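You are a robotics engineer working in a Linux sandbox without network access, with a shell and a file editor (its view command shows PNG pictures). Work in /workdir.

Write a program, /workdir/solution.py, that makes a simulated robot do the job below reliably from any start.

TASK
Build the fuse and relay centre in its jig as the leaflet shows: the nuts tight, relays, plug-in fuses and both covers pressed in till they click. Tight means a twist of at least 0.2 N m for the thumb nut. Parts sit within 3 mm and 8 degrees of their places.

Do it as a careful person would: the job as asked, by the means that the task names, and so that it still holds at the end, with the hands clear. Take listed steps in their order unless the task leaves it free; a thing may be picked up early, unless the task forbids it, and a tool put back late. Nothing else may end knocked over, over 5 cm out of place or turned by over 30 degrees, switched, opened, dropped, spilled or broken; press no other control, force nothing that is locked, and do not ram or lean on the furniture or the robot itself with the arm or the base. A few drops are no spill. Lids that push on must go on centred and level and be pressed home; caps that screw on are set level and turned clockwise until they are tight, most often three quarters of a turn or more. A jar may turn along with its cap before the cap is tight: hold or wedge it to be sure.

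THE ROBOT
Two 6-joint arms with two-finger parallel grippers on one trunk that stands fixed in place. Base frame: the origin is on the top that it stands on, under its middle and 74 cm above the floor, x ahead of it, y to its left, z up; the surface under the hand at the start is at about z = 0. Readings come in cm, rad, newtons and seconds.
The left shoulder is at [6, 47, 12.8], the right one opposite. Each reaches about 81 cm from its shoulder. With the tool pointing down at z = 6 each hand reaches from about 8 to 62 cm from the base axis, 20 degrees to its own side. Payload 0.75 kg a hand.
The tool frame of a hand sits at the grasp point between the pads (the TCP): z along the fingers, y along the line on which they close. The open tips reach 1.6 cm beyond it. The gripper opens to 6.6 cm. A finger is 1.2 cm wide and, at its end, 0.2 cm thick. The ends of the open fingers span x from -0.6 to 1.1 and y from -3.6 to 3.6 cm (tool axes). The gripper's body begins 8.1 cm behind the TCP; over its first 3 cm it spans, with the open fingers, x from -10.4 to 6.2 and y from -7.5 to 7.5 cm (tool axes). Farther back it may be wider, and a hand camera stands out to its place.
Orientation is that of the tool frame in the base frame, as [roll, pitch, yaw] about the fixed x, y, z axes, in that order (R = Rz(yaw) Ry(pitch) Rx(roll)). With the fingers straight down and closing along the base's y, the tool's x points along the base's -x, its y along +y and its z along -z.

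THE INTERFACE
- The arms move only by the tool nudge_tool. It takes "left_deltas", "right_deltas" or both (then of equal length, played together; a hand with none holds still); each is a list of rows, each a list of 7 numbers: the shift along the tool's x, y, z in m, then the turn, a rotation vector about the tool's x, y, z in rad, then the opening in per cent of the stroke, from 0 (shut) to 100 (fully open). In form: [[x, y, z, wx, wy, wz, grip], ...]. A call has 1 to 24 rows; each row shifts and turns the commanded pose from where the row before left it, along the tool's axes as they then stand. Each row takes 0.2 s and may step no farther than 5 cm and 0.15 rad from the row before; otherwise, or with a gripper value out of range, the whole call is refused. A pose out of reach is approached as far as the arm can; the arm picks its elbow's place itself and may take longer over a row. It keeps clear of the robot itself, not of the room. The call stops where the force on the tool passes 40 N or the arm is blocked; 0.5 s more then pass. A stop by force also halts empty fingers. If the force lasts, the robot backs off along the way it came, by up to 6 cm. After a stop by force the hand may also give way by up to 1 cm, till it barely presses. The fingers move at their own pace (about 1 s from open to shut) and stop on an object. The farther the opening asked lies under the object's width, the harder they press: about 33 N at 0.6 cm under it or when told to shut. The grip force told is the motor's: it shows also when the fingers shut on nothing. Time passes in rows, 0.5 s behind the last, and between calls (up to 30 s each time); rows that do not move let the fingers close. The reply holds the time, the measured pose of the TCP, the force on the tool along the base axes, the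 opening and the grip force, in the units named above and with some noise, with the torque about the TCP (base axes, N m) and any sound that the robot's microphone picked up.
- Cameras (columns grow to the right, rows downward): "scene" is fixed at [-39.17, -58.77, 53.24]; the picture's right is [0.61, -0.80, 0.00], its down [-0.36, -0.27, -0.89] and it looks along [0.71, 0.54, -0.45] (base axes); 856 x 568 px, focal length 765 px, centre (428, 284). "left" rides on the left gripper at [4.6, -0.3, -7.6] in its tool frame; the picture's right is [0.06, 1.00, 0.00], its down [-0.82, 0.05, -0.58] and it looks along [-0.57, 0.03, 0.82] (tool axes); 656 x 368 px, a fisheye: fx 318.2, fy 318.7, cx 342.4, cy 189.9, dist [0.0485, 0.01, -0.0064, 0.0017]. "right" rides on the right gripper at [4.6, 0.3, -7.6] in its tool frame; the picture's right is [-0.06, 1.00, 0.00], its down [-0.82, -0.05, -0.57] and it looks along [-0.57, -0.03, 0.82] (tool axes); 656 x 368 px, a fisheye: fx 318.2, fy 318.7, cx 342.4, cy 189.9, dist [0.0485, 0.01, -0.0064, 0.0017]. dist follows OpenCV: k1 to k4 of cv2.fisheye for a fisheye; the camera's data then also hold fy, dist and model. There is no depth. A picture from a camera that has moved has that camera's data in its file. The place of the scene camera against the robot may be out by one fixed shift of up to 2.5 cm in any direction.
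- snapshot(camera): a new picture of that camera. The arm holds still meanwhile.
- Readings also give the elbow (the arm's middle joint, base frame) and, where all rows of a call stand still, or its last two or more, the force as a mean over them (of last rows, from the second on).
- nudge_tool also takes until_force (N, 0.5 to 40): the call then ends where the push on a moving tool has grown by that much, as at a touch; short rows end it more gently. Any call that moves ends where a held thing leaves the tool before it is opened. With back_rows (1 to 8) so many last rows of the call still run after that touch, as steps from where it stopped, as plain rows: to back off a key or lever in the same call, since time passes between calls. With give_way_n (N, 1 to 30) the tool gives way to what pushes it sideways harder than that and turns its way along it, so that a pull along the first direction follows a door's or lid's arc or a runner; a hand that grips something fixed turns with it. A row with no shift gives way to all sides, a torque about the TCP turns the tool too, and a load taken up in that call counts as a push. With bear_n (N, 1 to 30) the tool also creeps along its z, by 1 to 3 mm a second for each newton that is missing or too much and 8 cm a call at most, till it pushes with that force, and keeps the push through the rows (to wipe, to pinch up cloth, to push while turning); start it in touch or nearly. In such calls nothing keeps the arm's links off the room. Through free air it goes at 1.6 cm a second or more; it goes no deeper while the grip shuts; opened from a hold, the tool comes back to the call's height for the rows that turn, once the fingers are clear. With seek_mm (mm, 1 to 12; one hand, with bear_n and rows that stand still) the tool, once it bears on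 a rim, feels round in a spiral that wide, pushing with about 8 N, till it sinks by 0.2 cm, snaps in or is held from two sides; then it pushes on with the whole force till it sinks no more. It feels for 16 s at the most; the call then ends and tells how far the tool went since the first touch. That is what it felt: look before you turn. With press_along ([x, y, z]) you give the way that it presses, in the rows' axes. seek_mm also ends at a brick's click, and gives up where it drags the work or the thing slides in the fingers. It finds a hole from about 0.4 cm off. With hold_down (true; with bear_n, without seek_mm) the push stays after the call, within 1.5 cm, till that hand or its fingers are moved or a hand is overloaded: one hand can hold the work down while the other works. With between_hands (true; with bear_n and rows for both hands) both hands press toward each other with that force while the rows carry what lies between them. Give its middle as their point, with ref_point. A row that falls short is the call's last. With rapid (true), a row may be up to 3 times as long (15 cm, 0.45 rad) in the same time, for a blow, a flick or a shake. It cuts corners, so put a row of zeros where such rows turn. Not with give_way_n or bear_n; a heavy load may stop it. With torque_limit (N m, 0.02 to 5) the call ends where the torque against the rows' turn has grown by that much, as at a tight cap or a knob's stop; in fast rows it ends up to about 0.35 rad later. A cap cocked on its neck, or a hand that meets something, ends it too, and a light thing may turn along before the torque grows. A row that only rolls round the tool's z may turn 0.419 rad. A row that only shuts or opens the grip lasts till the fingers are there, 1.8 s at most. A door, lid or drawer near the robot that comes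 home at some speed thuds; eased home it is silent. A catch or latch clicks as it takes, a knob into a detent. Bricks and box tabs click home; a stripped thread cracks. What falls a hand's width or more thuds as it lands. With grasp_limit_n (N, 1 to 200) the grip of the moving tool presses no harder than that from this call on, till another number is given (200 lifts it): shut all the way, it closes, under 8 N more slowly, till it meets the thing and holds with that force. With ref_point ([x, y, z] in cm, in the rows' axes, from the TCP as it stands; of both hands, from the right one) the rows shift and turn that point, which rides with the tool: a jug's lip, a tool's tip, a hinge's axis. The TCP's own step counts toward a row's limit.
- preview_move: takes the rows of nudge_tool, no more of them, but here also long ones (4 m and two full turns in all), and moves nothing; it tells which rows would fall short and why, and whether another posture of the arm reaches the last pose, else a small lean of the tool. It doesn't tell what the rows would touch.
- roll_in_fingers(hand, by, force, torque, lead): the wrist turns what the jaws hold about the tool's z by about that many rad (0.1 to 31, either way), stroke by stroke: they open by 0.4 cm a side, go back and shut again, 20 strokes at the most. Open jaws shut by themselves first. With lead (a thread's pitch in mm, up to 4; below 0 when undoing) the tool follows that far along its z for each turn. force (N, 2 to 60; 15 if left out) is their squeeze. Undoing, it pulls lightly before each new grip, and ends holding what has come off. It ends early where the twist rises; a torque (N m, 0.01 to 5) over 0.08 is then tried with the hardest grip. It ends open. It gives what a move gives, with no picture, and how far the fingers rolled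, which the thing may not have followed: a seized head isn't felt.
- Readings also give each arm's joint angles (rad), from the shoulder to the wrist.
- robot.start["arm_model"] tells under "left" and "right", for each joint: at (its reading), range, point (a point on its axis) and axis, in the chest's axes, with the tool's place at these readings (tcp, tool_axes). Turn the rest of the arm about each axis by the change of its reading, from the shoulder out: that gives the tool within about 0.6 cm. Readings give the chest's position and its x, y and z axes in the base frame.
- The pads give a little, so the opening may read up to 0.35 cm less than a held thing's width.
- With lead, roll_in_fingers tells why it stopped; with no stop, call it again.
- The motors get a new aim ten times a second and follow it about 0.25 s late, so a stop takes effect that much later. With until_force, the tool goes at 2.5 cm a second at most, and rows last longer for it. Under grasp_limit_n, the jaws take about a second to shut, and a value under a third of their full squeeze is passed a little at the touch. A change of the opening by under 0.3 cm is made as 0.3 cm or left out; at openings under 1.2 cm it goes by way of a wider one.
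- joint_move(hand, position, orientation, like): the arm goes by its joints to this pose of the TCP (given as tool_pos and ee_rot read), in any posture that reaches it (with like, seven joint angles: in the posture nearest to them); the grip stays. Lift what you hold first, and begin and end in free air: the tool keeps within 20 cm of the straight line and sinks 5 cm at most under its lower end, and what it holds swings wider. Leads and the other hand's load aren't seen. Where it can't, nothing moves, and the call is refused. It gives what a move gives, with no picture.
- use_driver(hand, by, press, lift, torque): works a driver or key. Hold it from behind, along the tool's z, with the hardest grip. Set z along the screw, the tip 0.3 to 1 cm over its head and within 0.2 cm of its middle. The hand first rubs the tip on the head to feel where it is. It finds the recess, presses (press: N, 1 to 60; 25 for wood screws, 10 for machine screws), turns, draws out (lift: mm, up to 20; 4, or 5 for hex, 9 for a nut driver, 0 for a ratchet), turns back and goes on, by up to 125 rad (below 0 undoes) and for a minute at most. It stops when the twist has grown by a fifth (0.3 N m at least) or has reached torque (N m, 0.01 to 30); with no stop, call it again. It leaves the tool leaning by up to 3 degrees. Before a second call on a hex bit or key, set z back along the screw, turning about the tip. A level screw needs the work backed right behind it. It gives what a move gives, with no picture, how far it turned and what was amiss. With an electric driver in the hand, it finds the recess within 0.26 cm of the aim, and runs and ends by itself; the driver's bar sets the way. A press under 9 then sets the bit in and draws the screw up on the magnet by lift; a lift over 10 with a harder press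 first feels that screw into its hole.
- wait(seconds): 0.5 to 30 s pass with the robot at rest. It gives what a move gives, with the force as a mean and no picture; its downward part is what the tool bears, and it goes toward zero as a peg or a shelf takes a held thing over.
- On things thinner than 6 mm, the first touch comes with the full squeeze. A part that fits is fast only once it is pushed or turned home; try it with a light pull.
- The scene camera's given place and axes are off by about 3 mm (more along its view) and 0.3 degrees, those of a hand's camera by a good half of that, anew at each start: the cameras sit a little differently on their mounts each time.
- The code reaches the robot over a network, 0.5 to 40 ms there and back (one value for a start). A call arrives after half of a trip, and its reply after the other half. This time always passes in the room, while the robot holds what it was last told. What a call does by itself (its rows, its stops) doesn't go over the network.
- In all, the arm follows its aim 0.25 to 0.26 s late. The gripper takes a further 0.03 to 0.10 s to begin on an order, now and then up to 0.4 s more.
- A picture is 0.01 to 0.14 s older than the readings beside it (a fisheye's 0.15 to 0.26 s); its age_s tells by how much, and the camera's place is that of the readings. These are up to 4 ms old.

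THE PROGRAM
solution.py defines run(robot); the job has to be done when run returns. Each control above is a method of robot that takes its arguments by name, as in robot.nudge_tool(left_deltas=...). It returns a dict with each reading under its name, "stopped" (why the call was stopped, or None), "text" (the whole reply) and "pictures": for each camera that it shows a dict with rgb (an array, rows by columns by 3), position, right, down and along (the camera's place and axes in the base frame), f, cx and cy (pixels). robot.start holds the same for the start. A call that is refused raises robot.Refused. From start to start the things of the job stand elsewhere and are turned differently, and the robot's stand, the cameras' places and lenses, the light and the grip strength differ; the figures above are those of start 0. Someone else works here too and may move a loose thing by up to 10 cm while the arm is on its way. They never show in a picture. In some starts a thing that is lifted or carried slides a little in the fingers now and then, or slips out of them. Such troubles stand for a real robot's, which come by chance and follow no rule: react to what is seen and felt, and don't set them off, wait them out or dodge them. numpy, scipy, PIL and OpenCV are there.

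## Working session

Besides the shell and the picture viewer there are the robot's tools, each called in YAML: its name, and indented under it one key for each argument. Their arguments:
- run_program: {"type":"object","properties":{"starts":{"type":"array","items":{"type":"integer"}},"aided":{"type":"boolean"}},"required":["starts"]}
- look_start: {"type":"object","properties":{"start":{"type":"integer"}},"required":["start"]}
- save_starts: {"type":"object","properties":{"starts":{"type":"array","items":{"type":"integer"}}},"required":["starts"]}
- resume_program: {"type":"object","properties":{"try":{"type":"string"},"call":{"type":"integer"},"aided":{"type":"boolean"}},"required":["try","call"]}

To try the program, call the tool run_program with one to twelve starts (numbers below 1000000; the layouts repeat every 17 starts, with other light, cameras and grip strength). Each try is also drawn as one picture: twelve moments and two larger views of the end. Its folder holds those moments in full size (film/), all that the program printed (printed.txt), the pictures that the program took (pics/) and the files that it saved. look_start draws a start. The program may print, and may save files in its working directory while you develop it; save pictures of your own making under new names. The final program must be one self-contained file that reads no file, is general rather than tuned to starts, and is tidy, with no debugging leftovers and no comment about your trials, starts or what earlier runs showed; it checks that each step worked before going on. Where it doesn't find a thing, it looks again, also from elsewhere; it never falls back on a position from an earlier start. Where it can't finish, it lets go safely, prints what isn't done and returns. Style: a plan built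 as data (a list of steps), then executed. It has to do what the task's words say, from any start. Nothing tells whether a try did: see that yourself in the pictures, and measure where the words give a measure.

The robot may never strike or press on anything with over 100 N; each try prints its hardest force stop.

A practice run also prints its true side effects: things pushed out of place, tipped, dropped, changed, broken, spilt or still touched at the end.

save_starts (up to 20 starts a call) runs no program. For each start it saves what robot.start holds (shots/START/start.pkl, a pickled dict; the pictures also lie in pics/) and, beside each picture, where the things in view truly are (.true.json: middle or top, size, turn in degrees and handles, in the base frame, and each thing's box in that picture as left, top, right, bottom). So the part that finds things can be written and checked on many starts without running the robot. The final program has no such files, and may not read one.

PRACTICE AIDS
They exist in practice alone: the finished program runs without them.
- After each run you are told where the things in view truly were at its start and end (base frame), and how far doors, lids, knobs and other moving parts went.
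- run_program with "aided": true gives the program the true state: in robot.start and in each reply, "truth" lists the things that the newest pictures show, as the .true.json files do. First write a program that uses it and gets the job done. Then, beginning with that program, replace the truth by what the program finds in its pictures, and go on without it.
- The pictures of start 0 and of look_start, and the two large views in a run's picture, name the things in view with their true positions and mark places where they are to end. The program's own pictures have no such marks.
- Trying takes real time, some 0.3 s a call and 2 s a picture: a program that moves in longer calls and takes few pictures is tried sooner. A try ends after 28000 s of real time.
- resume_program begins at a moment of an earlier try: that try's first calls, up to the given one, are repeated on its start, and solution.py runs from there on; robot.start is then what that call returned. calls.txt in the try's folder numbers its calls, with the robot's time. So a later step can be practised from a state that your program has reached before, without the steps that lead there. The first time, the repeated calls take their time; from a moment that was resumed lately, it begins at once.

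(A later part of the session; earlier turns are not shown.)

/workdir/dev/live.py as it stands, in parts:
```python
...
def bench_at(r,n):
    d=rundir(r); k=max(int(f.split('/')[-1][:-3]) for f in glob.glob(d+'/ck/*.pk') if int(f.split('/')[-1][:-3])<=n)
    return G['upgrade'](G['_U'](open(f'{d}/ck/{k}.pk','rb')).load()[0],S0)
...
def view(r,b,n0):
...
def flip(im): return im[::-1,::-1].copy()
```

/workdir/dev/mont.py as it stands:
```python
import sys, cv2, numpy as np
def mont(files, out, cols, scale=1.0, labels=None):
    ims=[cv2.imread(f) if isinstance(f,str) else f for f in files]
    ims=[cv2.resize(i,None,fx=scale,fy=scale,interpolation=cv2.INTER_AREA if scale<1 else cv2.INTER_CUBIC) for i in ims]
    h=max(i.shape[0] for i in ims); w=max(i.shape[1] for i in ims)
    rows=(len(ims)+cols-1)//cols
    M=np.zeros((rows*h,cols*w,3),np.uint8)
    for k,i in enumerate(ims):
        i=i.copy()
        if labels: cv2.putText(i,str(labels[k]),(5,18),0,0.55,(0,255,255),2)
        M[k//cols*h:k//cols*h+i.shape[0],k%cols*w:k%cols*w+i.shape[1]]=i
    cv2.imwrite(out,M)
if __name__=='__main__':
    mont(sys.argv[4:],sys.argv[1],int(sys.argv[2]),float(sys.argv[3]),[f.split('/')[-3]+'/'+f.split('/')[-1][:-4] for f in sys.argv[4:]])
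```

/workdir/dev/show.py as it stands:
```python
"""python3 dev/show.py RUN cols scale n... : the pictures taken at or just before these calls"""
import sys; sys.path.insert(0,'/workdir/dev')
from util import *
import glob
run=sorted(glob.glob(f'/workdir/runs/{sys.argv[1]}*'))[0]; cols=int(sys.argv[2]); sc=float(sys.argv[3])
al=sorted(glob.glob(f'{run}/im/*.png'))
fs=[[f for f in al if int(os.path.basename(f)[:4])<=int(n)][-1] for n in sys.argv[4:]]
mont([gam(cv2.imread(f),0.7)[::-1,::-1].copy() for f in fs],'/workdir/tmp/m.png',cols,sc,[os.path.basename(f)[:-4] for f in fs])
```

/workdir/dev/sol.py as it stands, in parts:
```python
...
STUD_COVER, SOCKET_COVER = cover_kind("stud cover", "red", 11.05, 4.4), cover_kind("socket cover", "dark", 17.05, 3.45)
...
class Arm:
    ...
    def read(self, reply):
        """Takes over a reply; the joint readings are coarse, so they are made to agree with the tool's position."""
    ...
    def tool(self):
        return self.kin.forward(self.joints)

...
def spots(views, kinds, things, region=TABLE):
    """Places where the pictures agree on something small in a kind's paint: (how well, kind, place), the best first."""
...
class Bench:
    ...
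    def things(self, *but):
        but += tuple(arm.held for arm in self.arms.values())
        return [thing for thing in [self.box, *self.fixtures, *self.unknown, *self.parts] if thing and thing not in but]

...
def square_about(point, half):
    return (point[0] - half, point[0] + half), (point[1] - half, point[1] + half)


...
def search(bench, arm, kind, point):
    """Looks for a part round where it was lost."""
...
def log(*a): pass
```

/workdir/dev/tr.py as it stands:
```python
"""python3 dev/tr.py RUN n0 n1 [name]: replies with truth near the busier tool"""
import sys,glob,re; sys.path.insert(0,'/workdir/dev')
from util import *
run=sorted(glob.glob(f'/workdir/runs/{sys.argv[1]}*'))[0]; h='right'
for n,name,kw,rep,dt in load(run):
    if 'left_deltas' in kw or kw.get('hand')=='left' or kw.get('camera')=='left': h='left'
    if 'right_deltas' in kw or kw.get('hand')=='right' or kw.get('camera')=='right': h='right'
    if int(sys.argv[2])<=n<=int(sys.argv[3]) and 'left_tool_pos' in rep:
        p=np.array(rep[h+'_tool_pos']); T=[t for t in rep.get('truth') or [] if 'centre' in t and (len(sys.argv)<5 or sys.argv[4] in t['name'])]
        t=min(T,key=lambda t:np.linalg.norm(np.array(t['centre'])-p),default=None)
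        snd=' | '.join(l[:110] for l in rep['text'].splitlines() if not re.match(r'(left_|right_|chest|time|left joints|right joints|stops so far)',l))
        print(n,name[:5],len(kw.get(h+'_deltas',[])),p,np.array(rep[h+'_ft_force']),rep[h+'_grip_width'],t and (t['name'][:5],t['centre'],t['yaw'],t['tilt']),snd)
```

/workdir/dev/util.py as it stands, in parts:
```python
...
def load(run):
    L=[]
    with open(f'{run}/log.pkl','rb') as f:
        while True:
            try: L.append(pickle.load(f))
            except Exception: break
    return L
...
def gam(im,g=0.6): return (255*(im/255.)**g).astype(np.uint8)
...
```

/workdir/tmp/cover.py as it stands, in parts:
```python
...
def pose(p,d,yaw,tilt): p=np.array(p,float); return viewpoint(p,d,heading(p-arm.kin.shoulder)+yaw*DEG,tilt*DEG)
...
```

```bash
cd /workdir; export OMP_NUM_THREADS=1 OPENBLAS_NUM_THREADS=1; cat > tmp/slips.py <<'E'
import sys,glob,re; sys.path.insert(0,'/workdir/dev')
from util import *
for run in sorted(sum([glob.glob(f'/workdir/runs/{b}_*') for b in sys.argv[1:]],[])):
    L=open(run+'/log.txt').read().splitlines()
    T=[(int(l.split()[0]),l) for l in L if 'TROUBLE' in l and re.search('slipped|left the|leaves|lost|no longer in|held thing',l)]
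    if not T: continue
    D={n:(kw,rep) for n,name,kw,rep,dt in load(run) if 'left_tool_pos' in rep}
    for n,l in T:
        kw,rep=D[max(k for k in D if k<=n and ('left_deltas' in D[k][0] or 'right_deltas' in D[k][0]))]
        h='left' if 'left_deltas' in kw else 'right'
        print(run[14:],l[:90],rep[h+'_tool_pos'],len(kw[h+'_deltas']))
E
python3 tmp/slips.py 034 036 043 044 | head -40; cat runs/0{36,43}_*/log.txt | grep TROUBLE | sed -E 's/^ *[0-9]+ +TROUBLE //; s/^(busbar|[0-9]+ A strip fuse|thumb nut [12], (far|near) row|(power|micro) relay, (far|near) row|[0-9]+ A fuse, (far|near) row|stud cover|socket cover) //' | cut -c1-60 | sort | uniq -c | sort -rn | head -20; grep -n "class Thing" -A32 src/30_shapes.py
```

```text
034_start12  561   TROUBLE thumb nut 2, far row stopped in row 10 (left hand): the held thing left the [33.88, 9.8, 7.93] 12
034_start12  579   TROUBLE thumb nut 2, far row stopped in row 4 (left hand): the held thing left the  [33.14, 8.93, 8.2] 12
034_start3  510   TROUBLE thumb nut 2, far row stopped in row 10 (left hand): the held thing left the [33.83, 9.72, 7.85] 12
034_start5  569   TROUBLE thumb nut 2, far row stopped in row 7 (left hand): the held thing left the  [32.57, 10.66, 7.82] 12
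034_start6  559   TROUBLE thumb nut 2, far row stopped in row 2 (left hand): the held thing left the  [33.07, -1.51, 8.39] 12
034_start6 1660   TROUBLE socket cover it slipped out of the fingers [55.64, -36.84, 8.23] 3
034_start6 1662   TROUBLE socket cover stopped in row 1 (right hand): the held thing left the tool; t [55.68, -36.85, 8.82] 3
034_start7  616   TROUBLE thumb nut 2, far row stopped in row 2 (left hand): the held thing left the  [33.28, -1.5, 7.85] 12
034_start7  657   TROUBLE thumb nut 2, far row stopped in row 1 (left hand): the held thing left the  [33.26, -1.54, 7.74] 1
034_start7  707   TROUBLE thumb nut 2, far row stopped in row 3 (left hand): the held thing left the  [33.35, -1.42, 7.8] 12
034_start9  538   TROUBLE thumb nut 2, far row stopped in row 7 (left hand): the held thing left the  [33.03, 9.52, 8.57] 12
036_start17 1601   TROUBLE socket cover stopped in row 5 (right hand): the held thing left the tool; t [55.31, -31.7, 22.99] 24
036_start24  538   TROUBLE thumb nut 2, far row stopped in row 5 (left hand): the held thing left the  [33.33, -1.55, 7.81] 12
043_start18 1139   TROUBLE 40 A fuse, far row stopped in row 20 (right hand): the held thing left the  [27.74, -2.22, 13.47] 24
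043_start21 1647   TROUBLE socket cover stopped in row 4 (right hand): the held thing left the tool; t [58.0, -41.14, 18.57] 24
043_start23  582   TROUBLE thumb nut 2, far row stopped in row 1 (left hand): the held thing left the  [33.08, -1.54, 8.38] 12
043_start24  397   TROUBLE thumb nut 1, far row stopped in row 8 (left hand): the held thing left the  [33.72, 4.75, 7.52] 12
044_start1011 1733   TROUBLE thumb nut 2, far row it slipped out of the fingers [9.97, 14.25, 9.46] 2
044_start1011 2532   TROUBLE thumb nut 2, far row it slipped out of the fingers [9.94, 16.26, 9.31] 2
     23 it was not found
     21 the arm fell short
     19 it did not click
      7 something is in the way
      3 it is no longer where it was
      2 stopped in row 1 (right hand): the force on the tool passed 
      2 no free way
      1 there is no way to take it
      1 the nut is not tight
      1 the nut is not on its stud
      1 the fingers did not get down to it
      1 stopped in row 8 (left hand): the held thing left the tool; 
      1 stopped in row 5 (right hand): the held thing left the tool;
      1 stopped in row 5 (left hand): the held thing left the tool; 
      1 stopped in row 4 (right hand): the held thing left the tool;
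      1 stopped in row 20 (right hand): the held thing left the tool
      1 stopped in row 1 (left hand): the held thing left the tool; 
      1 it does not go in
164:class Thing:
165-    """A shape at a place."""
166-
167-    def __init__(self, shape, pose):
168-        self.shape, self.pose = shape, pose
169-
170-    @property
171-    def bodies(self):
172-        return self.shape.bodies.moved(self.pose)
173-
174-    def holds(self, point):
175-        return self.bodies.distance(point[None])[0] < 0.3
176-
177-    def near(self, point, distance):
178-        local = apply(inv(self.pose), point)
179-        return norm(local - np.clip(local, self.shape.low, self.shape.high)) < distance
180-
181-
182-def clearance(things, points, margins=0.0, most=3.0):
183-    """How much farther than their margins the points are from the things."""
184-    margins = np.broadcast_to(margins, len(points))
185-    low, high = points.min(0), points.max(0)
186-    for thing in things:
187-        middle = thing.pose[:3, 3]
188-        if norm(middle - np.clip(middle, low, high)) < thing.shape.radius + most + margins.max():
189-            local = (points - middle) @ thing.pose[:3, :3]
190-            near = np.maximum(thing.shape.low - local, local - thing.shape.high).max(1) < most + margins
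191-            if near.any():
192-                most = min(most, float(np.min(thing.shape.bodies.distance(local[near]) - margins[near])))
193-    return most
194-
195-
196-# ---------------------------------------------------------------- fitting shapes to pictures
```

```bash
cd /workdir; export OMP_NUM_THREADS=1 OPENBLAS_NUM_THREADS=1; python3 dev/show.py 044_start1011 3 0.75 460 463 468 475 478 484; python3 dev/tr.py 044_start1011 455 490 nut | cut -c1-170 | awk 'NR%4==1' | head; sed -n 196,301p src/30_shapes.py
```

```text
456 wait 0 [27.59 11.66 13.07] [-1.   3.  -0.8] 6.54 ('thumb', [33.1, 9.2, 5.5], -69.0, 0) 
461 nudge 9 [27.35 13.82  5.74] [ 0.2 -0.4  3.2] 6.6 ('thumb', [33.1, 9.2, 5.5], -69.0, 0) 
467 nudge 1 [24.04 11.46  4.71] [-0.3  1.   1.4] 0.0 ('thumb', [33.1, 9.2, 5.5], -69.0, 0) 
471 wait 0 [24.03 10.97  3.66] [-7.   8.1 19.8] 0.0 ('thumb', [33.2, 9.1, 5.5], -69.0, 0) 
476 nudge 20 [26.   14.14  5.6 ] [-0.2 -0.1  3.1] 6.54 ('thumb', [33.2, 9.1, 5.5], -69.0, 0) 
482 nudge 16 [27.35 12.69 24.57] [-4.2  4.4 -3.5] 6.54 ('thumb', [33.2, 9.1, 5.5], -69.0, 0) 
488 nudge 15 [33.78 25.29 18.27] [-5.1  2.2 -3. ] 6.54 ('thumb', [41.0, 23.2, 1.9], -96.0, 0) 
# ---------------------------------------------------------------- fitting shapes to pictures

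def trace_edges(view, shape, pose, reach, hiders=()):
    """Looks across each visible edge for the picture's own edge.

    Gives the points, the directions looked in, how many pixels off each edge was found, its weight
    by the model and how clear it is (0 to 1).
    """
    eye = view.pose[:3, 3]
    index, outline = shape.seen_from(apply(inv(pose), eye))
    points = apply(pose, shape.points[index])
    pixels = view.project(points)
    keep = view.shows(pixels)
    for bodies in hiders:
        keep[keep] = ~bodies.hide(points[keep], eye)
    index, outline, points, pixels = index[keep], outline[keep], points[keep], pixels[keep]
    along = view.project(points + 0.05 * shape.tangents[index] @ pose[:3, :3].T) - pixels
    foreshortening = np.linalg.norm(along, axis=1) / 0.05 * np.linalg.norm(points - eye, axis=1) / view.focal[0]
    along = unit(along)
    across = np.c_[-along[:, 1], along[:, 0]]
    inward = view.project(points + 0.02 * (apply(pose, shape.middles[index]) - points)) - pixels
    across *= np.where(np.sum(across * inward, 1) > 0, 1.0, -1.0)[:, None]
    steps = np.arange(-reach - 1.5, reach + 1.6, 0.5)
    grid = (pixels[:, None, None] + steps[None, :, None, None] * across[:, None, None]
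            + np.array([-1.5, 0.0, 1.5])[None, None, :, None] * along[:, None, None])
    profile = sample(view.image, grid).mean(2)
    slope = ndimage.gaussian_filter1d(profile, 1.5, axis=1, order=1, mode="nearest")[:, 2:-2] * 2
    level = ndimage.uniform_filter1d(profile.mean(2), 7, axis=1, mode="nearest")[:, 2:-2]
    steps = steps[2:-2]
    probes = shape.probes[index] * outline[:, None]
    response = np.where(probes.any(1)[:, None], np.einsum("nsc,nc->ns", slope, probes), np.linalg.norm(slope, axis=2))
    peaks = (response[:, 1:-1] >= response[:, :-2]) & (response[:, 1:-1] > response[:, 2:])
    strength = np.clip(response / (0.07 * level + 2.5), 0, None)[:, 1:-1]
    clarity = strength ** 2 / (1 + strength ** 2) * peaks
    best = np.argmax(clarity * np.exp(-0.5 * (steps[1:-1] / reach) ** 2), axis=1)
    rows = np.arange(len(best))
    before, top, after = (response[rows, best + k] for k in range(3))
    offsets = steps[best + 1] + 0.25 * np.clip((before - after) / np.minimum(before - 2 * top + after, -1e-6), -1, 1)
    weights = shape.weights[index] * np.where(outline, 1.0, 0.4) * np.minimum(foreshortening, 1.0)
    return points, across, offsets, weights, clarity[rows, best]


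def trace_labels(view, shape, pose, hiders=()):
    """The same for white labels on a darker face, by their centres of brightness."""
    points, across, offsets = [], [], []
    for x, y, z, half_x, half_y in shape.labels:
        middle = np.array([x, y, z])
        window = level_grid((-half_x - 0.18, half_x + 0.181), (-half_y - 0.18, half_y + 0.181), 0.0, 0.06).reshape(-1, 3)
        window -= window.mean(0)
        probe = apply(pose, middle + window[::7])
        if unit(view.pose[:3, 3] - probe[0]) @ pose[:3, 2] < 0.3:
            continue
        if not view.shows(view.project(probe)).all() or any(b.hide(probe, view.pose[:3, 3]).any() for b in hiders):
            continue
        found = middle.copy()
        for _ in range(3):
            values = sample(view.grey, view.project(apply(pose, found + window)))
            low, high = np.percentile(values, (15, 97))
            ink = np.clip(values - low - 0.25 * (high - low), 0, None) + 1e-6
            found = found + ink @ window / ink.sum()
        spread = np.sqrt(ink @ window[:, :2] ** 2 / ink.sum()) / (half_x, half_y)
        if high > 1.3 * low and norm(found - middle) < 0.4 and np.all((spread > 0.45) & (spread < 0.78)):
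            points += [apply(pose, middle)] * 2
            across += [(1.0, 0.0), (0.0, 1.0)]
            offsets += list(view.project(apply(pose, found)) - view.project(points[-1]))
    count = len(offsets)
    return np.reshape(points, (-1, 3)), np.reshape(across, (-1, 2)), np.array(offsets), np.full(count, 6.0), np.ones(count)


class Fit:
    """A fitted pose; score is the share of the visible edges found in place, seen is how much was visible."""

    def __init__(self, pose, score, seen, information):
        self.pose, self.score, self.seen, self.information = pose, score, seen, information


def fit_shape(views, shape, pose, frame, spread, reaches=(6, 4, 2.5, 2), hiders=(), start=None):
    """Moves a shape onto its edges in the pictures. It may leave pose by about spread along and about frame's axes."""
    stiffness = np.diag(1 / np.square(spread))
    back = inv(frame)
    current = pose if start is None else start
    score, seen, information = 0.0, 0.0, stiffness
    for reach in reaches:
        jacobians, found = [], []
        for view in views:
            traces = [trace_edges(view, shape, current, reach, hiders), trace_labels(view, shape, current, hiders)]
            points, across, *rest = (np.concatenate(part) for part in zip(*traces))
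            pixels = view.project(points)
            slopes = np.stack([np.sum((view.project(points + 0.01 * axis) - pixels) * across, 1) / 0.01
                               for axis in frame[:3, :3].T], 1)
            jacobians.append(np.hstack([slopes, np.cross(apply(back, points), slopes)]))
            found.append(rest)
        jacobian = np.vstack(jacobians)
        offsets, weights, clarity = (np.concatenate(part) for part in zip(*found))
        if len(offsets) < 6:
            return Fit(current, 0.0, 0.0, stiffness)
        gone = to_twist(back @ current @ inv(pose) @ frame)
        step = np.zeros(6)
        for width in np.linspace(reach, max(0.7, reach / 4), 5):
            trust = weights * clarity / (1 + ((offsets - jacobian @ step) / width) ** 2) ** 2 / max(1.0, reach / 2) ** 2
            information = jacobian.T @ (jacobian * trust[:, None])
            step = np.linalg.solve(information + stiffness, jacobian.T @ (trust * offsets) - stiffness @ gone)
        current = frame @ from_twist(step) @ back @ current
        seen = float(weights.sum())
        score = float(weights @ (clarity * np.exp(-0.5 * (offsets - jacobian @ step) ** 2)) / (seen + 1e-6))
    return Fit(current, score, seen, information)
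```

View /workdir/tmp/m.png

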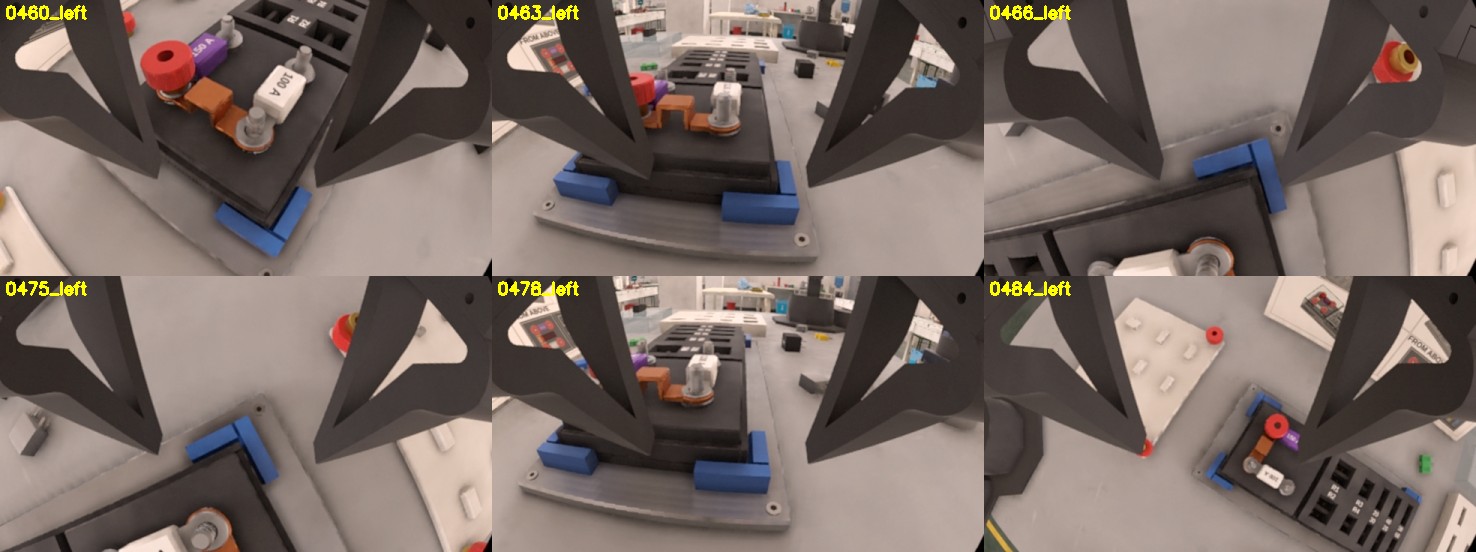

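```bash
cd /workdir; grep -H "examine" runs/0{34,36,43,44}_*/log.txt | awk '{o=$NF; if (o>0.33) print}' | sed 's/runs\///; s/\/log.txt//; s/start//' | cut -c1-125 | head -60; grep -h examine runs/0{34,36,43,44}_*/log.txt | wc -l; grep -H "examine" runs/0{34,36,43,44}_*/log.txt | awk '{o=$NF; if (o>0.33) print}' | wc -l
```

```text
034_1: 324   examine 100 A strip fuse 2 [ 20.93 -44.82   1.64] up [ 0.02 -1.   -0.  ] score 0.40 doubt 1.00 odd 0.93
034_1: 372   examine 100 A strip fuse 3 [ 21.3  -35.31   2.91] up [-0.03 -0.89  0.45] score 0.30 doubt 0.95 odd 0.49
034_1: 376   examine 100 A strip fuse 4 [ 21.32 -35.36   2.88] up [-0.04 -0.89  0.46] score 0.27 doubt 0.96 odd 0.53
034_12: 159   examine 150 A strip fuse 2 [19.59 47.8   4.77] up [-0.33 -0.94  0.06] score 0.20 doubt 0.81 odd 1.79
034_6:1671   examine socket cover 2 [ 55.96 -36.51   3.68] up [ 0. -0.  1.] score 0.04 doubt 0.00 odd 0.53
034_6:1674   examine socket cover 3 [ 55.95 -36.44   3.62] up [-0.  0.  1.] score 0.06 doubt 0.00 odd 0.59
034_6:1677   examine socket cover 4 [ 56.19 -36.24   3.34] up [-0. -0.  1.] score 0.06 doubt 0.00 odd 0.91
036_13: 361   examine 100 A strip fuse 2 [60.54 22.12  3.6 ] up [ 0.99 -0.07 -0.08] score 0.31 doubt 0.88 odd 0.50
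036_13:1269   examine 30 A fuse 3 [ 40.88 -19.26   5.1 ] up [-0.95 -0.31 -0.02] score 0.09 doubt 0.97 odd 2.26
036_13:1273   examine 30 A fuse 4 [ 40.79 -19.27   5.38] up [-0.16 -0.01 -0.99] score 0.19 doubt 0.26 odd 2.33
036_15:1556   examine socket cover 2 [ 53.49 -36.28   3.86] up [-0.01  0.    1.  ] score 0.43 doubt 0.00 odd 0.43
036_17:1610   examine socket cover 2 [ 55.46 -31.68   3.54] up [-0.  0.  1.] score 0.04 doubt 0.00 odd 0.67
036_17:1613   examine socket cover 3 [ 55.44 -31.69   3.41] up [0. 0. 1.] score 0.04 doubt 0.00 odd 0.79
036_17:1616   examine socket cover 4 [ 55.54 -30.66   3.86] up [0.   0.01 1.  ] score 0.06 doubt 0.00 odd 0.41
036_25: 213   examine 100 A strip fuse 3 [52.01 25.88  3.47] up [-0.64  0.07  0.77] score 0.09 doubt 0.95 odd 1.28
043_18:1148   examine 40 A fuse 2 [27.75 -1.96  3.65] up [ 0.39 -0.18 -0.9 ] score 0.28 doubt 0.00 odd 0.35
043_21:1656   examine socket cover 2 [ 59.01 -40.1    3.6 ] up [-0.  0.  1.] score 0.02 doubt 0.00 odd 0.61
043_21:1659   examine socket cover 3 [ 58.93 -39.83   3.68] up [ 0. -0.  1.] score 0.03 doubt 0.00 odd 0.53
043_21:1662   examine socket cover 4 [ 58.94 -39.77   3.59] up [-0. -0.  1.] score 0.04 doubt 0.00 odd 0.63
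043_26: 116   examine busbar 2 [24.47 24.82  0.41] up [-0.05  0.06  1.  ] score 0.26 doubt 0.74 odd 0.37
043_26: 800   examine micro relay 2 [ 32.51 -17.13   1.62] up [-0.82  0.02  0.57] score 0.39 doubt 0.66 odd 0.50
043_26: 803   examine micro relay 3 [ 32.51 -17.02   1.63] up [-0.79 -0.04  0.61] score 0.33 doubt 0.73 odd 0.50
043_33: 295   examine 100 A strip fuse 2 [41.77 47.33  4.49] up [-0.09  0.41 -0.91] score 0.05 doubt 0.96 odd 2.93
043_34: 710   examine power relay 2 [ 40.26 -12.52   5.65] up [0.13 0.7  0.71] score 0.25 doubt 0.98 odd 1.81
043_34: 773   examine micro relay 2 [10.02 -3.68  0.87] up [-0.99 -0.06 -0.15] score 0.45 doubt 0.78 odd 0.50
044_1005: 185   examine 150 A strip fuse 2 [34.82 15.43  1.06] up [ 0.37  0.14 -0.92] score 0.33 doubt 0.80 odd 0.76
044_1005:1327   examine micro relay 2 [27.69 -5.39  2.91] up [ 0.54  0.05 -0.84] score 0.37 doubt 0.81 odd 0.73
044_1005:2101   examine socket cover 2 [26.79 -7.15  3.67] up [-0.  0.  1.] score 0.05 doubt 0.00 odd 0.69
044_1005:2104   examine socket cover 3 [27.39 -7.42  3.81] up [-0.  0.  1.] score 0.06 doubt 0.00 odd 0.55
044_1005:2107   examine socket cover 4 [27.53 -7.22  3.52] up [-0.  0.  1.] score 0.07 doubt 0.00 odd 0.73
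044_1006: 184   examine 150 A strip fuse 2 [31.19 16.19  0.66] up [0.1  0.95 0.29] score 0.29 doubt 0.71 odd 0.67
044_1006:1636   examine socket cover 2 [33.61 -3.33  3.75] up [-0. -0.  1.] score 0.12 doubt 0.00 odd 0.64
044_1006:1639   examine socket cover 3 [33.66 -3.34  3.89] up [ 0. -0.  1.] score 0.11 doubt 0.00 odd 0.59
044_1006:1642   examine socket cover 4 [33.91 -3.03  3.64] up [-0.  0.  1.] score 0.11 doubt 0.00 odd 0.69
044_1008: 190   examine 150 A strip fuse 2 [37.21 16.05  1.38] up [-0.14 -0.2   0.97] score 0.31 doubt 0.97 odd 0.36
044_1008: 257   examine 100 A strip fuse 3 [17.81 19.01  5.17] up [-0.39 -0.21  0.9 ] score 0.12 doubt 0.97 odd 3.25
044_1008: 354   examine thumb nut 2 [36.33 15.6   1.26] up [-1.   -0.    0.05] score 0.60 doubt 0.80 odd 0.73
044_1008:1635   examine 30 A fuse 2 [ 33.41 -10.99   2.19] up [ 0.74  0.11 -0.66] score 0.36 doubt 0.42 odd 0.76
044_1008:1943   examine socket cover 2 [26.86 -6.36  3.55] up [-0. -0.  1.] score 0.09 doubt 0.00 odd 0.73
044_1008:1946   examine socket cover 3 [27.02 -6.33  3.59] up [-0. -0.  1.] score 0.04 doubt 0.00 odd 0.77
044_1008:1949   examine socket cover 4 [26.98 -6.72  3.51] up [-0.  0.  1.] score 0.04 doubt 0.00 odd 0.73
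044_1011: 142   examine busbar 2 [27.59 10.31  1.06] up [-0.04 -0.09 -0.99] score 0.40 doubt 0.10 odd 0.77
044_1011: 463   examine thumb nut 2 [26.37 11.5   1.39] up [-0.98 -0.11  0.14] score 0.61 doubt 0.52 odd 0.68
044_1011: 478   examine thumb nut 2 [26.35 11.38  2.41] up [-0.99 -0.01  0.15] score 0.37 doubt 0.78 odd 0.70
044_1013: 971   examine power relay 3 [34.88  8.62  5.08] up [-1.   -0.02  0.04] score 0.27 doubt 0.58 odd 0.39
044_1013: 992   examine power relay 3 [26.26  7.73  6.15] up [-0.95  0.31 -0.04] score 0.25 doubt 0.66 odd 0.42
044_1013: 995   examine power relay 4 [26.46  7.5   5.25] up [-0.84  0.25 -0.49] score 0.23 doubt 0.77 odd 0.39
044_1013:1471   examine power relay 3 [35.1   7.62  5.46] up [-0.9  -0.44  0.01] score 0.24 doubt 0.73 odd 0.37
044_1013:1474   examine power relay 4 [35.11  7.6   5.44] up [-0.9  -0.44  0.  ] score 0.21 doubt 1.00 odd 0.39
044_1013:1525   examine power relay 2 [32.7  -3.65  4.87] up [-0.79  0.25 -0.56] score 0.25 doubt 0.39 odd 0.70
044_1013:2008   examine power relay 2 [26.19 -3.67  2.57] up [-0.96 -0.16 -0.22] score 0.44 doubt 0.60 odd 0.66
044_1013:2299   examine 20 A fuse 2 [ 33.68 -12.66   2.29] up [ 0.32 -0.12 -0.94] score 0.41 doubt 0.18 odd 0.77
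044_1014: 910   examine 150 A strip fuse 2 [46.29 45.96  3.38] up [ 0.03  0.47 -0.88] score 0.03 doubt 0.99 odd 2.66
044_1014: 928   examine 150 A strip fuse 2 [46.11 49.17  0.78] up [-0.01  0.99 -0.15] score 0.62 doubt 0.67 odd 0.50
044_1014:1191   examine thumb nut 2 [25.86  5.74  2.3 ] up [-0.89  0.46 -0.06] score 0.41 doubt 0.75 odd 0.66
044_1014:1689   examine power relay 2 [ 33.52 -25.69   5.16] up [-0.99  0.11 -0.05] score 0.22 doubt 0.00 odd 1.49
044_1014:1745   examine power relay 2 [ 28.63 -10.66   2.67] up [ 0.16 -0.05 -0.99] score 0.32 doubt 0.54 odd 0.76
044_1014:1766   examine power relay 2 [27.64  2.25  4.92] up [ 0.5   0.83 -0.23] score 0.30 doubt 0.54 odd 0.35
044_1014:1812   examine power relay 4 [28.85 -7.05  4.11] up [-0.03  0.89 -0.45] score 0.29 doubt 0.61 odd 0.34
044_1014:1827   examine power relay 2 [26.94  0.93  5.81] up [-0.9   0.44  0.03] score 0.32 doubt 0.49 odd 0.35
1593
70
```

```bash
cd /workdir; f(){ awk -v a=$2 -v b=$3 '$1>=a && $1<=b' runs/$1/log.txt | grep -E "INJECT|TROUBLE|CKPT|move|push|stock $4|examine $4" | cut -c1-120; }; f 044_start1013 846 2100 "power" | awk 'NR<=34'; echo; f 044_start1014 1736 2200 power | head -24
```

```text
 846 INJECT power relay, near row [28.2 -6.7  9.9]
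 846   TROUBLE power relay, near row injected
 855   examine power relay 2 [28.11 -9.64  5.52] up [-0.98  0.17 -0.06] score 0.35 doubt 0.80 odd 0.00
 858   examine power relay 3 [28.13 -7.53  5.44] up [-1.   -0.01 -0.06] score 0.27 doubt 0.72 odd 0.11
 870   stock power relay [ 28.2 -15.    6.2] merit 0.22 score 0.36
 876   examine power relay 2 [ 28.22 -15.18   4.92] up [-0.21  0.98 -0.04] score 0.34 doubt 0.75 odd 0.13
 879   examine power relay 3 [ 28.63 -14.45   5.52] up [-0.91 -0.07  0.41] score 0.25 doubt 0.69 odd 0.00
 892   stock power relay [28.3 -3.2  5.1] merit 0.39 score 0.40
 898   examine power relay 2 [28.35 -2.11  4.99] up [ 0.03  1.   -0.08] score 0.30 doubt 0.84 odd 0.09
 901   examine power relay 3 [28.31 -2.08  5.01] up [-1.    0.03 -0.08] score 0.23 doubt 0.80 odd 0.00
 904   examine power relay 4 [27.34 -2.1   5.42] up [-0.95  0.32 -0.05] score 0.22 doubt 0.70 odd 0.00
 913   stock power relay [30.5  7.2  5. ] merit 0.26 score 0.32
 919   examine power relay 2 [30.55  7.38  5.91] up [-0.95 -0.03 -0.31] score 0.31 doubt 0.96 odd 0.00
 922   examine power relay 3 [30.66  7.59  5.1 ] up [-0.92  0.17 -0.36] score 0.30 doubt 0.85 odd 0.32
 925   examine power relay 4 [30.57  7.62  5.36] up [-0.8  -0.02 -0.6 ] score 0.26 doubt 0.68 odd 0.01
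 934   stock power relay [34.5  7.2  5.1] merit 0.34 score 0.40
 940   examine power relay 2 [34.71  6.88  4.93] up [0.03 1.   0.06] score 0.45 doubt 0.77 odd 0.13
 943   examine power relay 3 [34.72  6.79  4.7 ] up [-0.04  1.    0.07] score 0.35 doubt 0.81 odd 0.32
 946   examine power relay 4 [34.59  6.89  5.01] up [ 0.01  1.   -0.04] score 0.36 doubt 0.69 odd 0.14
 946   move False left cost 3.96 tilts 32 30 width 2.58 [14.9  4.5  2.6]
 958   TROUBLE power relay, near row the fingers missed it
 968   examine power relay 2 [35.45  7.42  5.82] up [-0.02  1.    0.  ] score 0.28 doubt 0.65 odd 0.00
 971   examine power relay 3 [34.88  8.62  5.08] up [-1.   -0.02  0.04] score 0.27 doubt 0.58 odd 0.39
 974   examine power relay 4 [34.5   7.18  5.1 ] up [-0.91 -0.41 -0.06] score 0.30 doubt 0.81 odd 0.28
 983   stock power relay [26.2  6.9  4.5] merit 0.28 score 0.38
 989   examine power relay 2 [25.93  8.73  4.29] up [ 0.62 -0.12 -0.78] score 0.28 doubt 0.55 odd 0.32
 992   examine power relay 3 [26.26  7.73  6.15] up [-0.95  0.31 -0.04] score 0.25 doubt 0.66 odd 0.42
 995   examine power relay 4 [26.46  7.5   5.25] up [-0.84  0.25 -0.49] score 0.23 doubt 0.77 odd 0.39
1005   stock power relay [31.4 -5.7  5.8] merit 0.25 score 0.37
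1011   examine power relay 2 [33.03 -5.32  4.09] up [-0.99 -0.02 -0.13] score 0.29 doubt 0.59 odd 0.31
1023   stock power relay [27.9 -6.9  5.2] merit 0.14 score 0.27
1029   examine power relay 2 [27.82 -7.3   5.86] up [-0.57 -0.8   0.2 ] score 0.25 doubt 0.72 odd 0.00
1041   stock power relay [32.6 -8.3  5. ] merit 0.17 score 0.32
1047   examine power relay 2 [32.37 -8.02  4.89] up [-0.76 -0.08 -0.65] score 0.31 doubt 0.94 odd 0.31

1736 INJECT power relay, near row [ 29.7 -10.9  10.1]
1736   TROUBLE power relay, near row injected
1745   examine power relay 2 [ 28.63 -10.66   2.67] up [ 0.16 -0.05 -0.99] score 0.32 doubt 0.54 odd 0.76
1748   examine power relay 3 [ 28.3  -10.23   5.34] up [-0.92  0.38 -0.  ] score 0.26 doubt 0.78 odd 0.00
1751   examine power relay 4 [ 29.02 -11.55   5.12] up [-0.05  1.    0.04] score 0.25 doubt 0.84 odd 0.00
1760   stock power relay [27.9  1.5  6. ] merit 0.32 score 0.31
1766   examine power relay 2 [27.64  2.25  4.92] up [ 0.5   0.83 -0.23] score 0.30 doubt 0.54 odd 0.35
1778   stock power relay [31.   2.4  5. ] merit 0.37 score 0.33
1784   examine power relay 2 [31.1   1.76  5.19] up [-0.94  0.02 -0.34] score 0.32 doubt 0.87 odd 0.03
1787   examine power relay 3 [31.04  1.71  5.26] up [-0.93 -0.03 -0.37] score 0.26 doubt 0.88 odd 0.00
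1790   examine power relay 4 [31.04  1.69  5.24] up [-0.91 -0.11 -0.4 ] score 0.24 doubt 0.77 odd 0.14
1799   stock power relay [28.6 -6.9  4.8] merit 0.41 score 0.38
1805   examine power relay 2 [28.41 -7.67  5.16] up [-0.76  0.64  0.05] score 0.36 doubt 0.93 odd 0.32
1808   examine power relay 3 [28.86 -7.11  4.67] up [-0.01  0.98 -0.19] score 0.32 doubt 0.74 odd 0.31
1812   examine power relay 4 [28.85 -7.05  4.11] up [-0.03  0.89 -0.45] score 0.29 doubt 0.61 odd 0.34
1821   stock power relay [26.4  1.8  6.2] merit 0.21 score 0.29
1827   examine power relay 2 [26.94  0.93  5.81] up [-0.9   0.44  0.03] score 0.32 doubt 0.49 odd 0.35
1830   examine power relay 3 [26.31  2.86  4.58] up [-0.87  0.49 -0.04] score 0.26 doubt 0.92 odd 0.43
1833   examine power relay 4 [26.33  2.39  4.73] up [-0.95  0.16 -0.27] score 0.22 doubt 0.75 odd 0.31
1842   stock power relay [ 33.  -11.5   5.9] merit 0.64 score 0.47
1848   examine power relay 2 [ 32.48 -13.14   5.13] up [-0.63  0.77  0.1 ] score 0.34 doubt 0.75 odd 0.32
1851   examine power relay 3 [ 33.34 -10.36   5.47] up [-0.95  0.3   0.04] score 0.27 doubt 0.49 odd 0.00
1855   examine power relay 4 [33.63 -9.84  3.47] up [-1.    0.06  0.01] score 0.34 doubt 0.55 odd 0.52
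1855   push power relay [6.6 2.4 0. ]
```

```bash
cd /workdir; export OMP_NUM_THREADS=1 OPENBLAS_NUM_THREADS=1; python3 - <<'E'
import sys; sys.path.insert(0,'dev')
from util import *
import glob,os
ims=[];names=[]
for r,ns in (('044_start1013',(846,)),('044_start1014',(1736,177)),('044_start1006',(730,)),('044_start1008',(994,)),('044_start1015',(482,))):
    al=sorted(glob.glob(f'runs/{r}/im/*.png'))
    for n in ns:
        f=[f for f in al if int(os.path.basename(f)[:4])<=n][-1]; ims.append(gam(cv2.imread(f),0.7)[::-1,::-1].copy()); names.append(r[9:]+' '+os.path.basename(f)[:-4])
mont(ims,'tmp/m.png',3,0.75,names)
E
```

```text
(no output)
```

View /workdir/tmp/m.png

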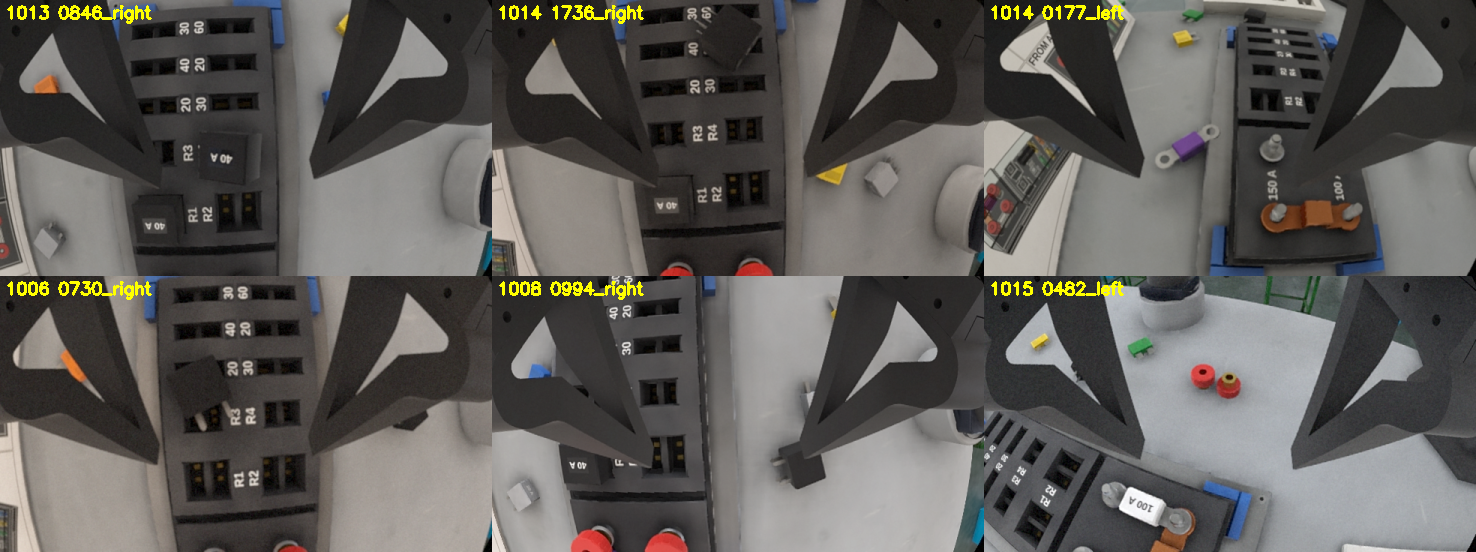

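```bash
cd /workdir; export OMP_NUM_THREADS=1 OPENBLAS_NUM_THREADS=1; sed -n 1,162p src/30_shapes.py; for r in 1005:2093 1006:1628 1008:1935; do ls runs/044_start${r%:*}/im | awk -v a=${r#*:} '{n=substr($1,1,4)+0; if(n>a && n<a+30) printf "%d ",n}'; echo; done
```

```text
# ---------------------------------------------------------------- shapes

# How each paint shows at an outline: the mix of red, green and blue that is higher inside than outside.
PROBES = {
    "red": (1.0, -0.5, -0.5), "orange": (1.0, -0.1, -0.9), "copper": (1.3, -0.3, -1.0),
    "yellow": (0.5, 0.5, -1.0), "green": (-0.8, 1.2, -0.4), "blue": (-1.0, -0.1, 1.1),
    "purple": (0.4, -1.3, 0.9), "dark": (-0.5, -0.5, -0.5), "bright": (0.5, 0.5, 0.5),
    "tint": (-4.0, 1.7, 2.3), "plain": (0.0, 0.0, 0.0),
}


class Solid:
    """A convex prism over an outline that runs counterclockwise; its top may have another, parallel outline."""

    def __init__(self, outline, bottom, top, paint="plain", weight=1.0, top_outline=None):
        self.sides = len(outline)
        self.corners = np.vstack([np.c_[outline, np.full(self.sides, bottom)],
                                  np.c_[outline if top_outline is None else top_outline, np.full(self.sides, top)]])
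        self.paint, self.weight = paint, weight

    def moved(self, pose):
        other = copy.copy(self)
        other.corners = apply(pose, self.corners)
        return other

    def planes(self):
        """Outward normals and distances of the side faces, then of the bottom and the top."""
        low, high = self.corners[:self.sides], self.corners[self.sides:]
        normals = unit(np.cross(np.roll(low, -1, 0) - low, high - low))
        axis = unit(np.cross(low[1] - low[0], low[2] - low[1]))
        normals = np.vstack([normals, -axis, axis])
        return normals, np.sum(normals * np.vstack([low, low[0], high[0]]), 1)

    def edges(self):
        """Each edge's ends, the normals of its two faces, and whether it only shows as an outline."""
        normals, n = self.planes()[0], self.sides
        for i in range(n):
            j = (i + 1) % n
            yield self.corners[i], self.corners[j], normals[i], normals[n], False
            yield self.corners[n + i], self.corners[n + j], normals[i], normals[n + 1], False
            yield self.corners[j], self.corners[n + j], normals[i], normals[j], normals[i] @ normals[j] > 0.8


def span(extent):
    """A range; a single number is a size about zero."""
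    return (-extent / 2, extent / 2) if np.isscalar(extent) else sorted(extent)


def rectangle(x, y):
    (x0, x1), (y0, y1) = span(x), span(y)
    return np.array([(x0, y0), (x1, y0), (x1, y1), (x0, y1)], float)


def block(x, y, z, paint="plain", weight=1.0):
    return Solid(rectangle(x, y), *span(z), paint, weight)


def circle(x, y, radius, count=20):
    turns = np.arange(count) * 2 * math.pi / count
    return np.c_[x + radius * np.cos(turns), y + radius * np.sin(turns)]


def disc(x, y, radius, z, paint="plain", weight=1.0, top_radius=None):
    return Solid(circle(x, y, radius), *z, paint, weight, circle(x, y, top_radius or radius))


def surface_points(solids, step):
    """Points along the edges of solids, about step apart."""
    corners = np.vstack([solid.corners for solid in solids if solid.sides <= 6] + [np.zeros((0, 3))])
    points = np.vstack([np.linspace(a, b, int(norm(b - a) / step) + 2) for solid in solids for a, b, *_ in solid.edges()])
    points = points[np.unique(np.round(points / (0.6 * step)), axis=0, return_index=True)[1]]
    return np.unique(np.round(np.vstack([corners, points]), 3), axis=0)


class Bodies:
    """Several solids, for asking what they hide and how far points are from them."""

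    def __init__(self, solids=()):
        planes = [solid.planes() for solid in solids]
        self.normals = np.vstack([p[0] for p in planes] + [np.zeros((0, 3))])
        self.offsets = np.concatenate([p[1] for p in planes] + [np.zeros(0)])
        self.firsts = np.cumsum([0] + [len(p[1]) for p in planes])[:-1]

    def moved(self, pose, grow=0.0):
        other = copy.copy(self)
        other.normals = self.normals @ pose[:3, :3].T
        other.offsets = self.offsets + other.normals @ pose[:3, 3] + grow
        return other

    def distance(self, points):
        if not len(self.firsts):
            return np.full(len(points), 99.0)
        return np.maximum.reduceat(points @ self.normals.T - self.offsets, self.firsts, axis=1).min(1)

    def hide(self, points, eye):
        if not len(self.firsts) or not len(points):
            return np.zeros(len(points), bool)
        start = points @ self.normals.T - self.offsets + 0.015
        fall = start - (self.normals @ eye - self.offsets + 0.015)
        crossing = start / np.where(np.abs(fall) < 1e-9, 1e-9, fall)
        enter = np.maximum.reduceat(np.where(fall >= 0, crossing, 0.0), self.firsts, axis=1)
        leave = np.minimum.reduceat(np.where(fall < 0, crossing, 1.0), self.firsts, axis=1)
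        return (np.maximum(enter, 0.0) < leave).any(1)


class Shape:
    """A rigid thing as the cameras see it: solids, marks drawn on their faces, and printed labels.

    A mark is (outline, height, paint, facing); the paint tells how its inside differs from the face.
    A label is (x, y, z, half height, half width).
    """

    def __init__(self, solids, marks=(), labels=(), step=0.3):
        self.solids = list(solids)
        self.opaque = self.solids[0].paint != "tint"
        self.bodies = Bodies(self.solids)
        self.labels = np.array(labels, float).reshape(-1, 5)
        self.holes = [outline.mean(0) for outline, _, paint, _ in marks if paint == "dark" and len(outline) == 4]
        self.corners = np.vstack([solid.corners for solid in self.solids])
        self.low, self.high = self.corners.min(0), self.corners.max(0)
        self.radius = float(np.linalg.norm(self.corners, axis=1).max())
        rows = []
        for solid in self.solids:
            if solid.weight > 0:
                rows += [(*edge, solid.corners.mean(0), solid.paint, solid.weight) for edge in solid.edges()]
        for outline, height, paint, facing in marks:
            ring = np.c_[outline, np.full(len(outline), height)]
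            for a, b in zip(ring, np.roll(ring, -1, 0)):
                rows.append((a, b, facing * UP, -facing * UP, None, ring.mean(0), paint, 1.0))
        counts = [max(1, round(norm(row[1] - row[0]) / step)) for row in rows]
        shares = np.concatenate([(np.arange(n) + 0.5) / n for n in counts] + [np.zeros(0)])[:, None]

        def column(values):
            return np.repeat(np.array(values), counts, axis=0)

        if rows:
            starts, ends = column([row[0] for row in rows]), column([row[1] for row in rows])
            self.points = starts + (ends - starts) * shares
            self.tangents = unit(ends - starts)
            self.faces = column([row[2:4] for row in rows])
            self.is_mark = column([row[4] is None for row in rows])
            self.is_smooth = column([bool(row[4]) for row in rows])
            self.middles = column([row[5] for row in rows])
            self.probes = column([PROBES[row[6]] for row in rows])
            lengths = column([min(1.0, norm(row[1] - row[0]) / step) for row in rows])
            self.weights = column([row[7] for row in rows]) * lengths

    def against_dark(self):
        """The shape as it shows in front of something dark, where its own dark outlines may be lighter or darker."""
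        other = copy.copy(self)
        other.probes = self.probes * np.any(self.probes != PROBES["dark"], axis=1, keepdims=True)
        return other

    def seen_from(self, eye):
        """The edge points that show from a place in the shape's own frame, and which of them are outlines."""
        facing = np.einsum("nij,nj->ni", self.faces, unit(eye - self.points))
        outline = facing[:, 0] * facing[:, 1] < 0
        shown = np.where(self.is_mark, facing[:, 0] > 0.15, outline | ((facing.min(1) > 0.12) & ~self.is_smooth))
        index = np.flatnonzero(shown)
        index = index[~self.bodies.hide(self.points[index], eye)]
        return index, outline[index]

2098 2101 2104 2107 2110 2113 2116 2119 2122 
1633 1636 1639 1642 1645 1648 1651 1654 1657 
1940 1943 1946 1949 1952 1955 1958 1961 1964 
```

```bash
cd /workdir; export OMP_NUM_THREADS=1 OPENBLAS_NUM_THREADS=1; cat > tmp/c1.py <<'E'
import sys,time; sys.path.insert(0,'/workdir/dev')
from live import *
CASES=[('044_start1005',2093,(2110,2113,2116)),('044_start1006',1628,(1645,1648,1651)),('044_start1008',1935,(1952,1955,1958))]
out=[]
for r,n,ns in CASES:
    b=bench_at(r,n); vs=[view(r,b,k) for k in ns]; vs2=[view(r,b,k) for k in (ns[0]-12,ns[0]-9,ns[0]-6,ns[0]-3)]
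    part=[p for p in b.parts if p.kind is SOCKET_COVER][0]; things=b.things(part)
    sol.LEVELS=(3.6,4.4,5.2,6.0,6.8,7.6,8.4)
    p=vs2[0].tool[:3,3]
    print(r,[(round(m,2),pl.round(1)) for m,_,pl in spots(vs,[SOCKET_COVER],things,square_about(b.box.pose[:3,3]+(0,-5,0),16))[:5]])
    out+=[flip(v.image[...,::-1]) for v in vs]
mont([gam(i,0.7) for i in out],'/workdir/tmp/m.png',3,0.75)
E
python3 tmp/c1.py
```

```text
044_start1005 [(0.6, array([21. , -9.4,  6.8])), (0.58, array([40.6,  2.6,  8.4])), (0.49, array([39.4,  6.2,  6. ])), (0.45, array([39.8, -8.2,  8.4])), (0.4, array([31.4, -0.2,  6.8]))]
044_start1006 [(0.72, array([39.6, -1.1,  6.8])), (0.68, array([39.6, -3.9,  6.8])), (0.43, array([43.2,  3.3,  3.6])), (0.39, array([ 30.8, -13.5,   7.6])), (0.36, array([30.8, -0.7,  6.8]))]
044_start1008 [(0.67, array([23.3, -7.3,  6.8])), (0.66, array([22.5, -4.9,  6.8])), (0.42, array([30.9, -3.3,  8.4])), (0.42, array([ 36.1, -12.1,   5.2])), (0.39, array([ 36.5, -14.5,   8.4]))]
```

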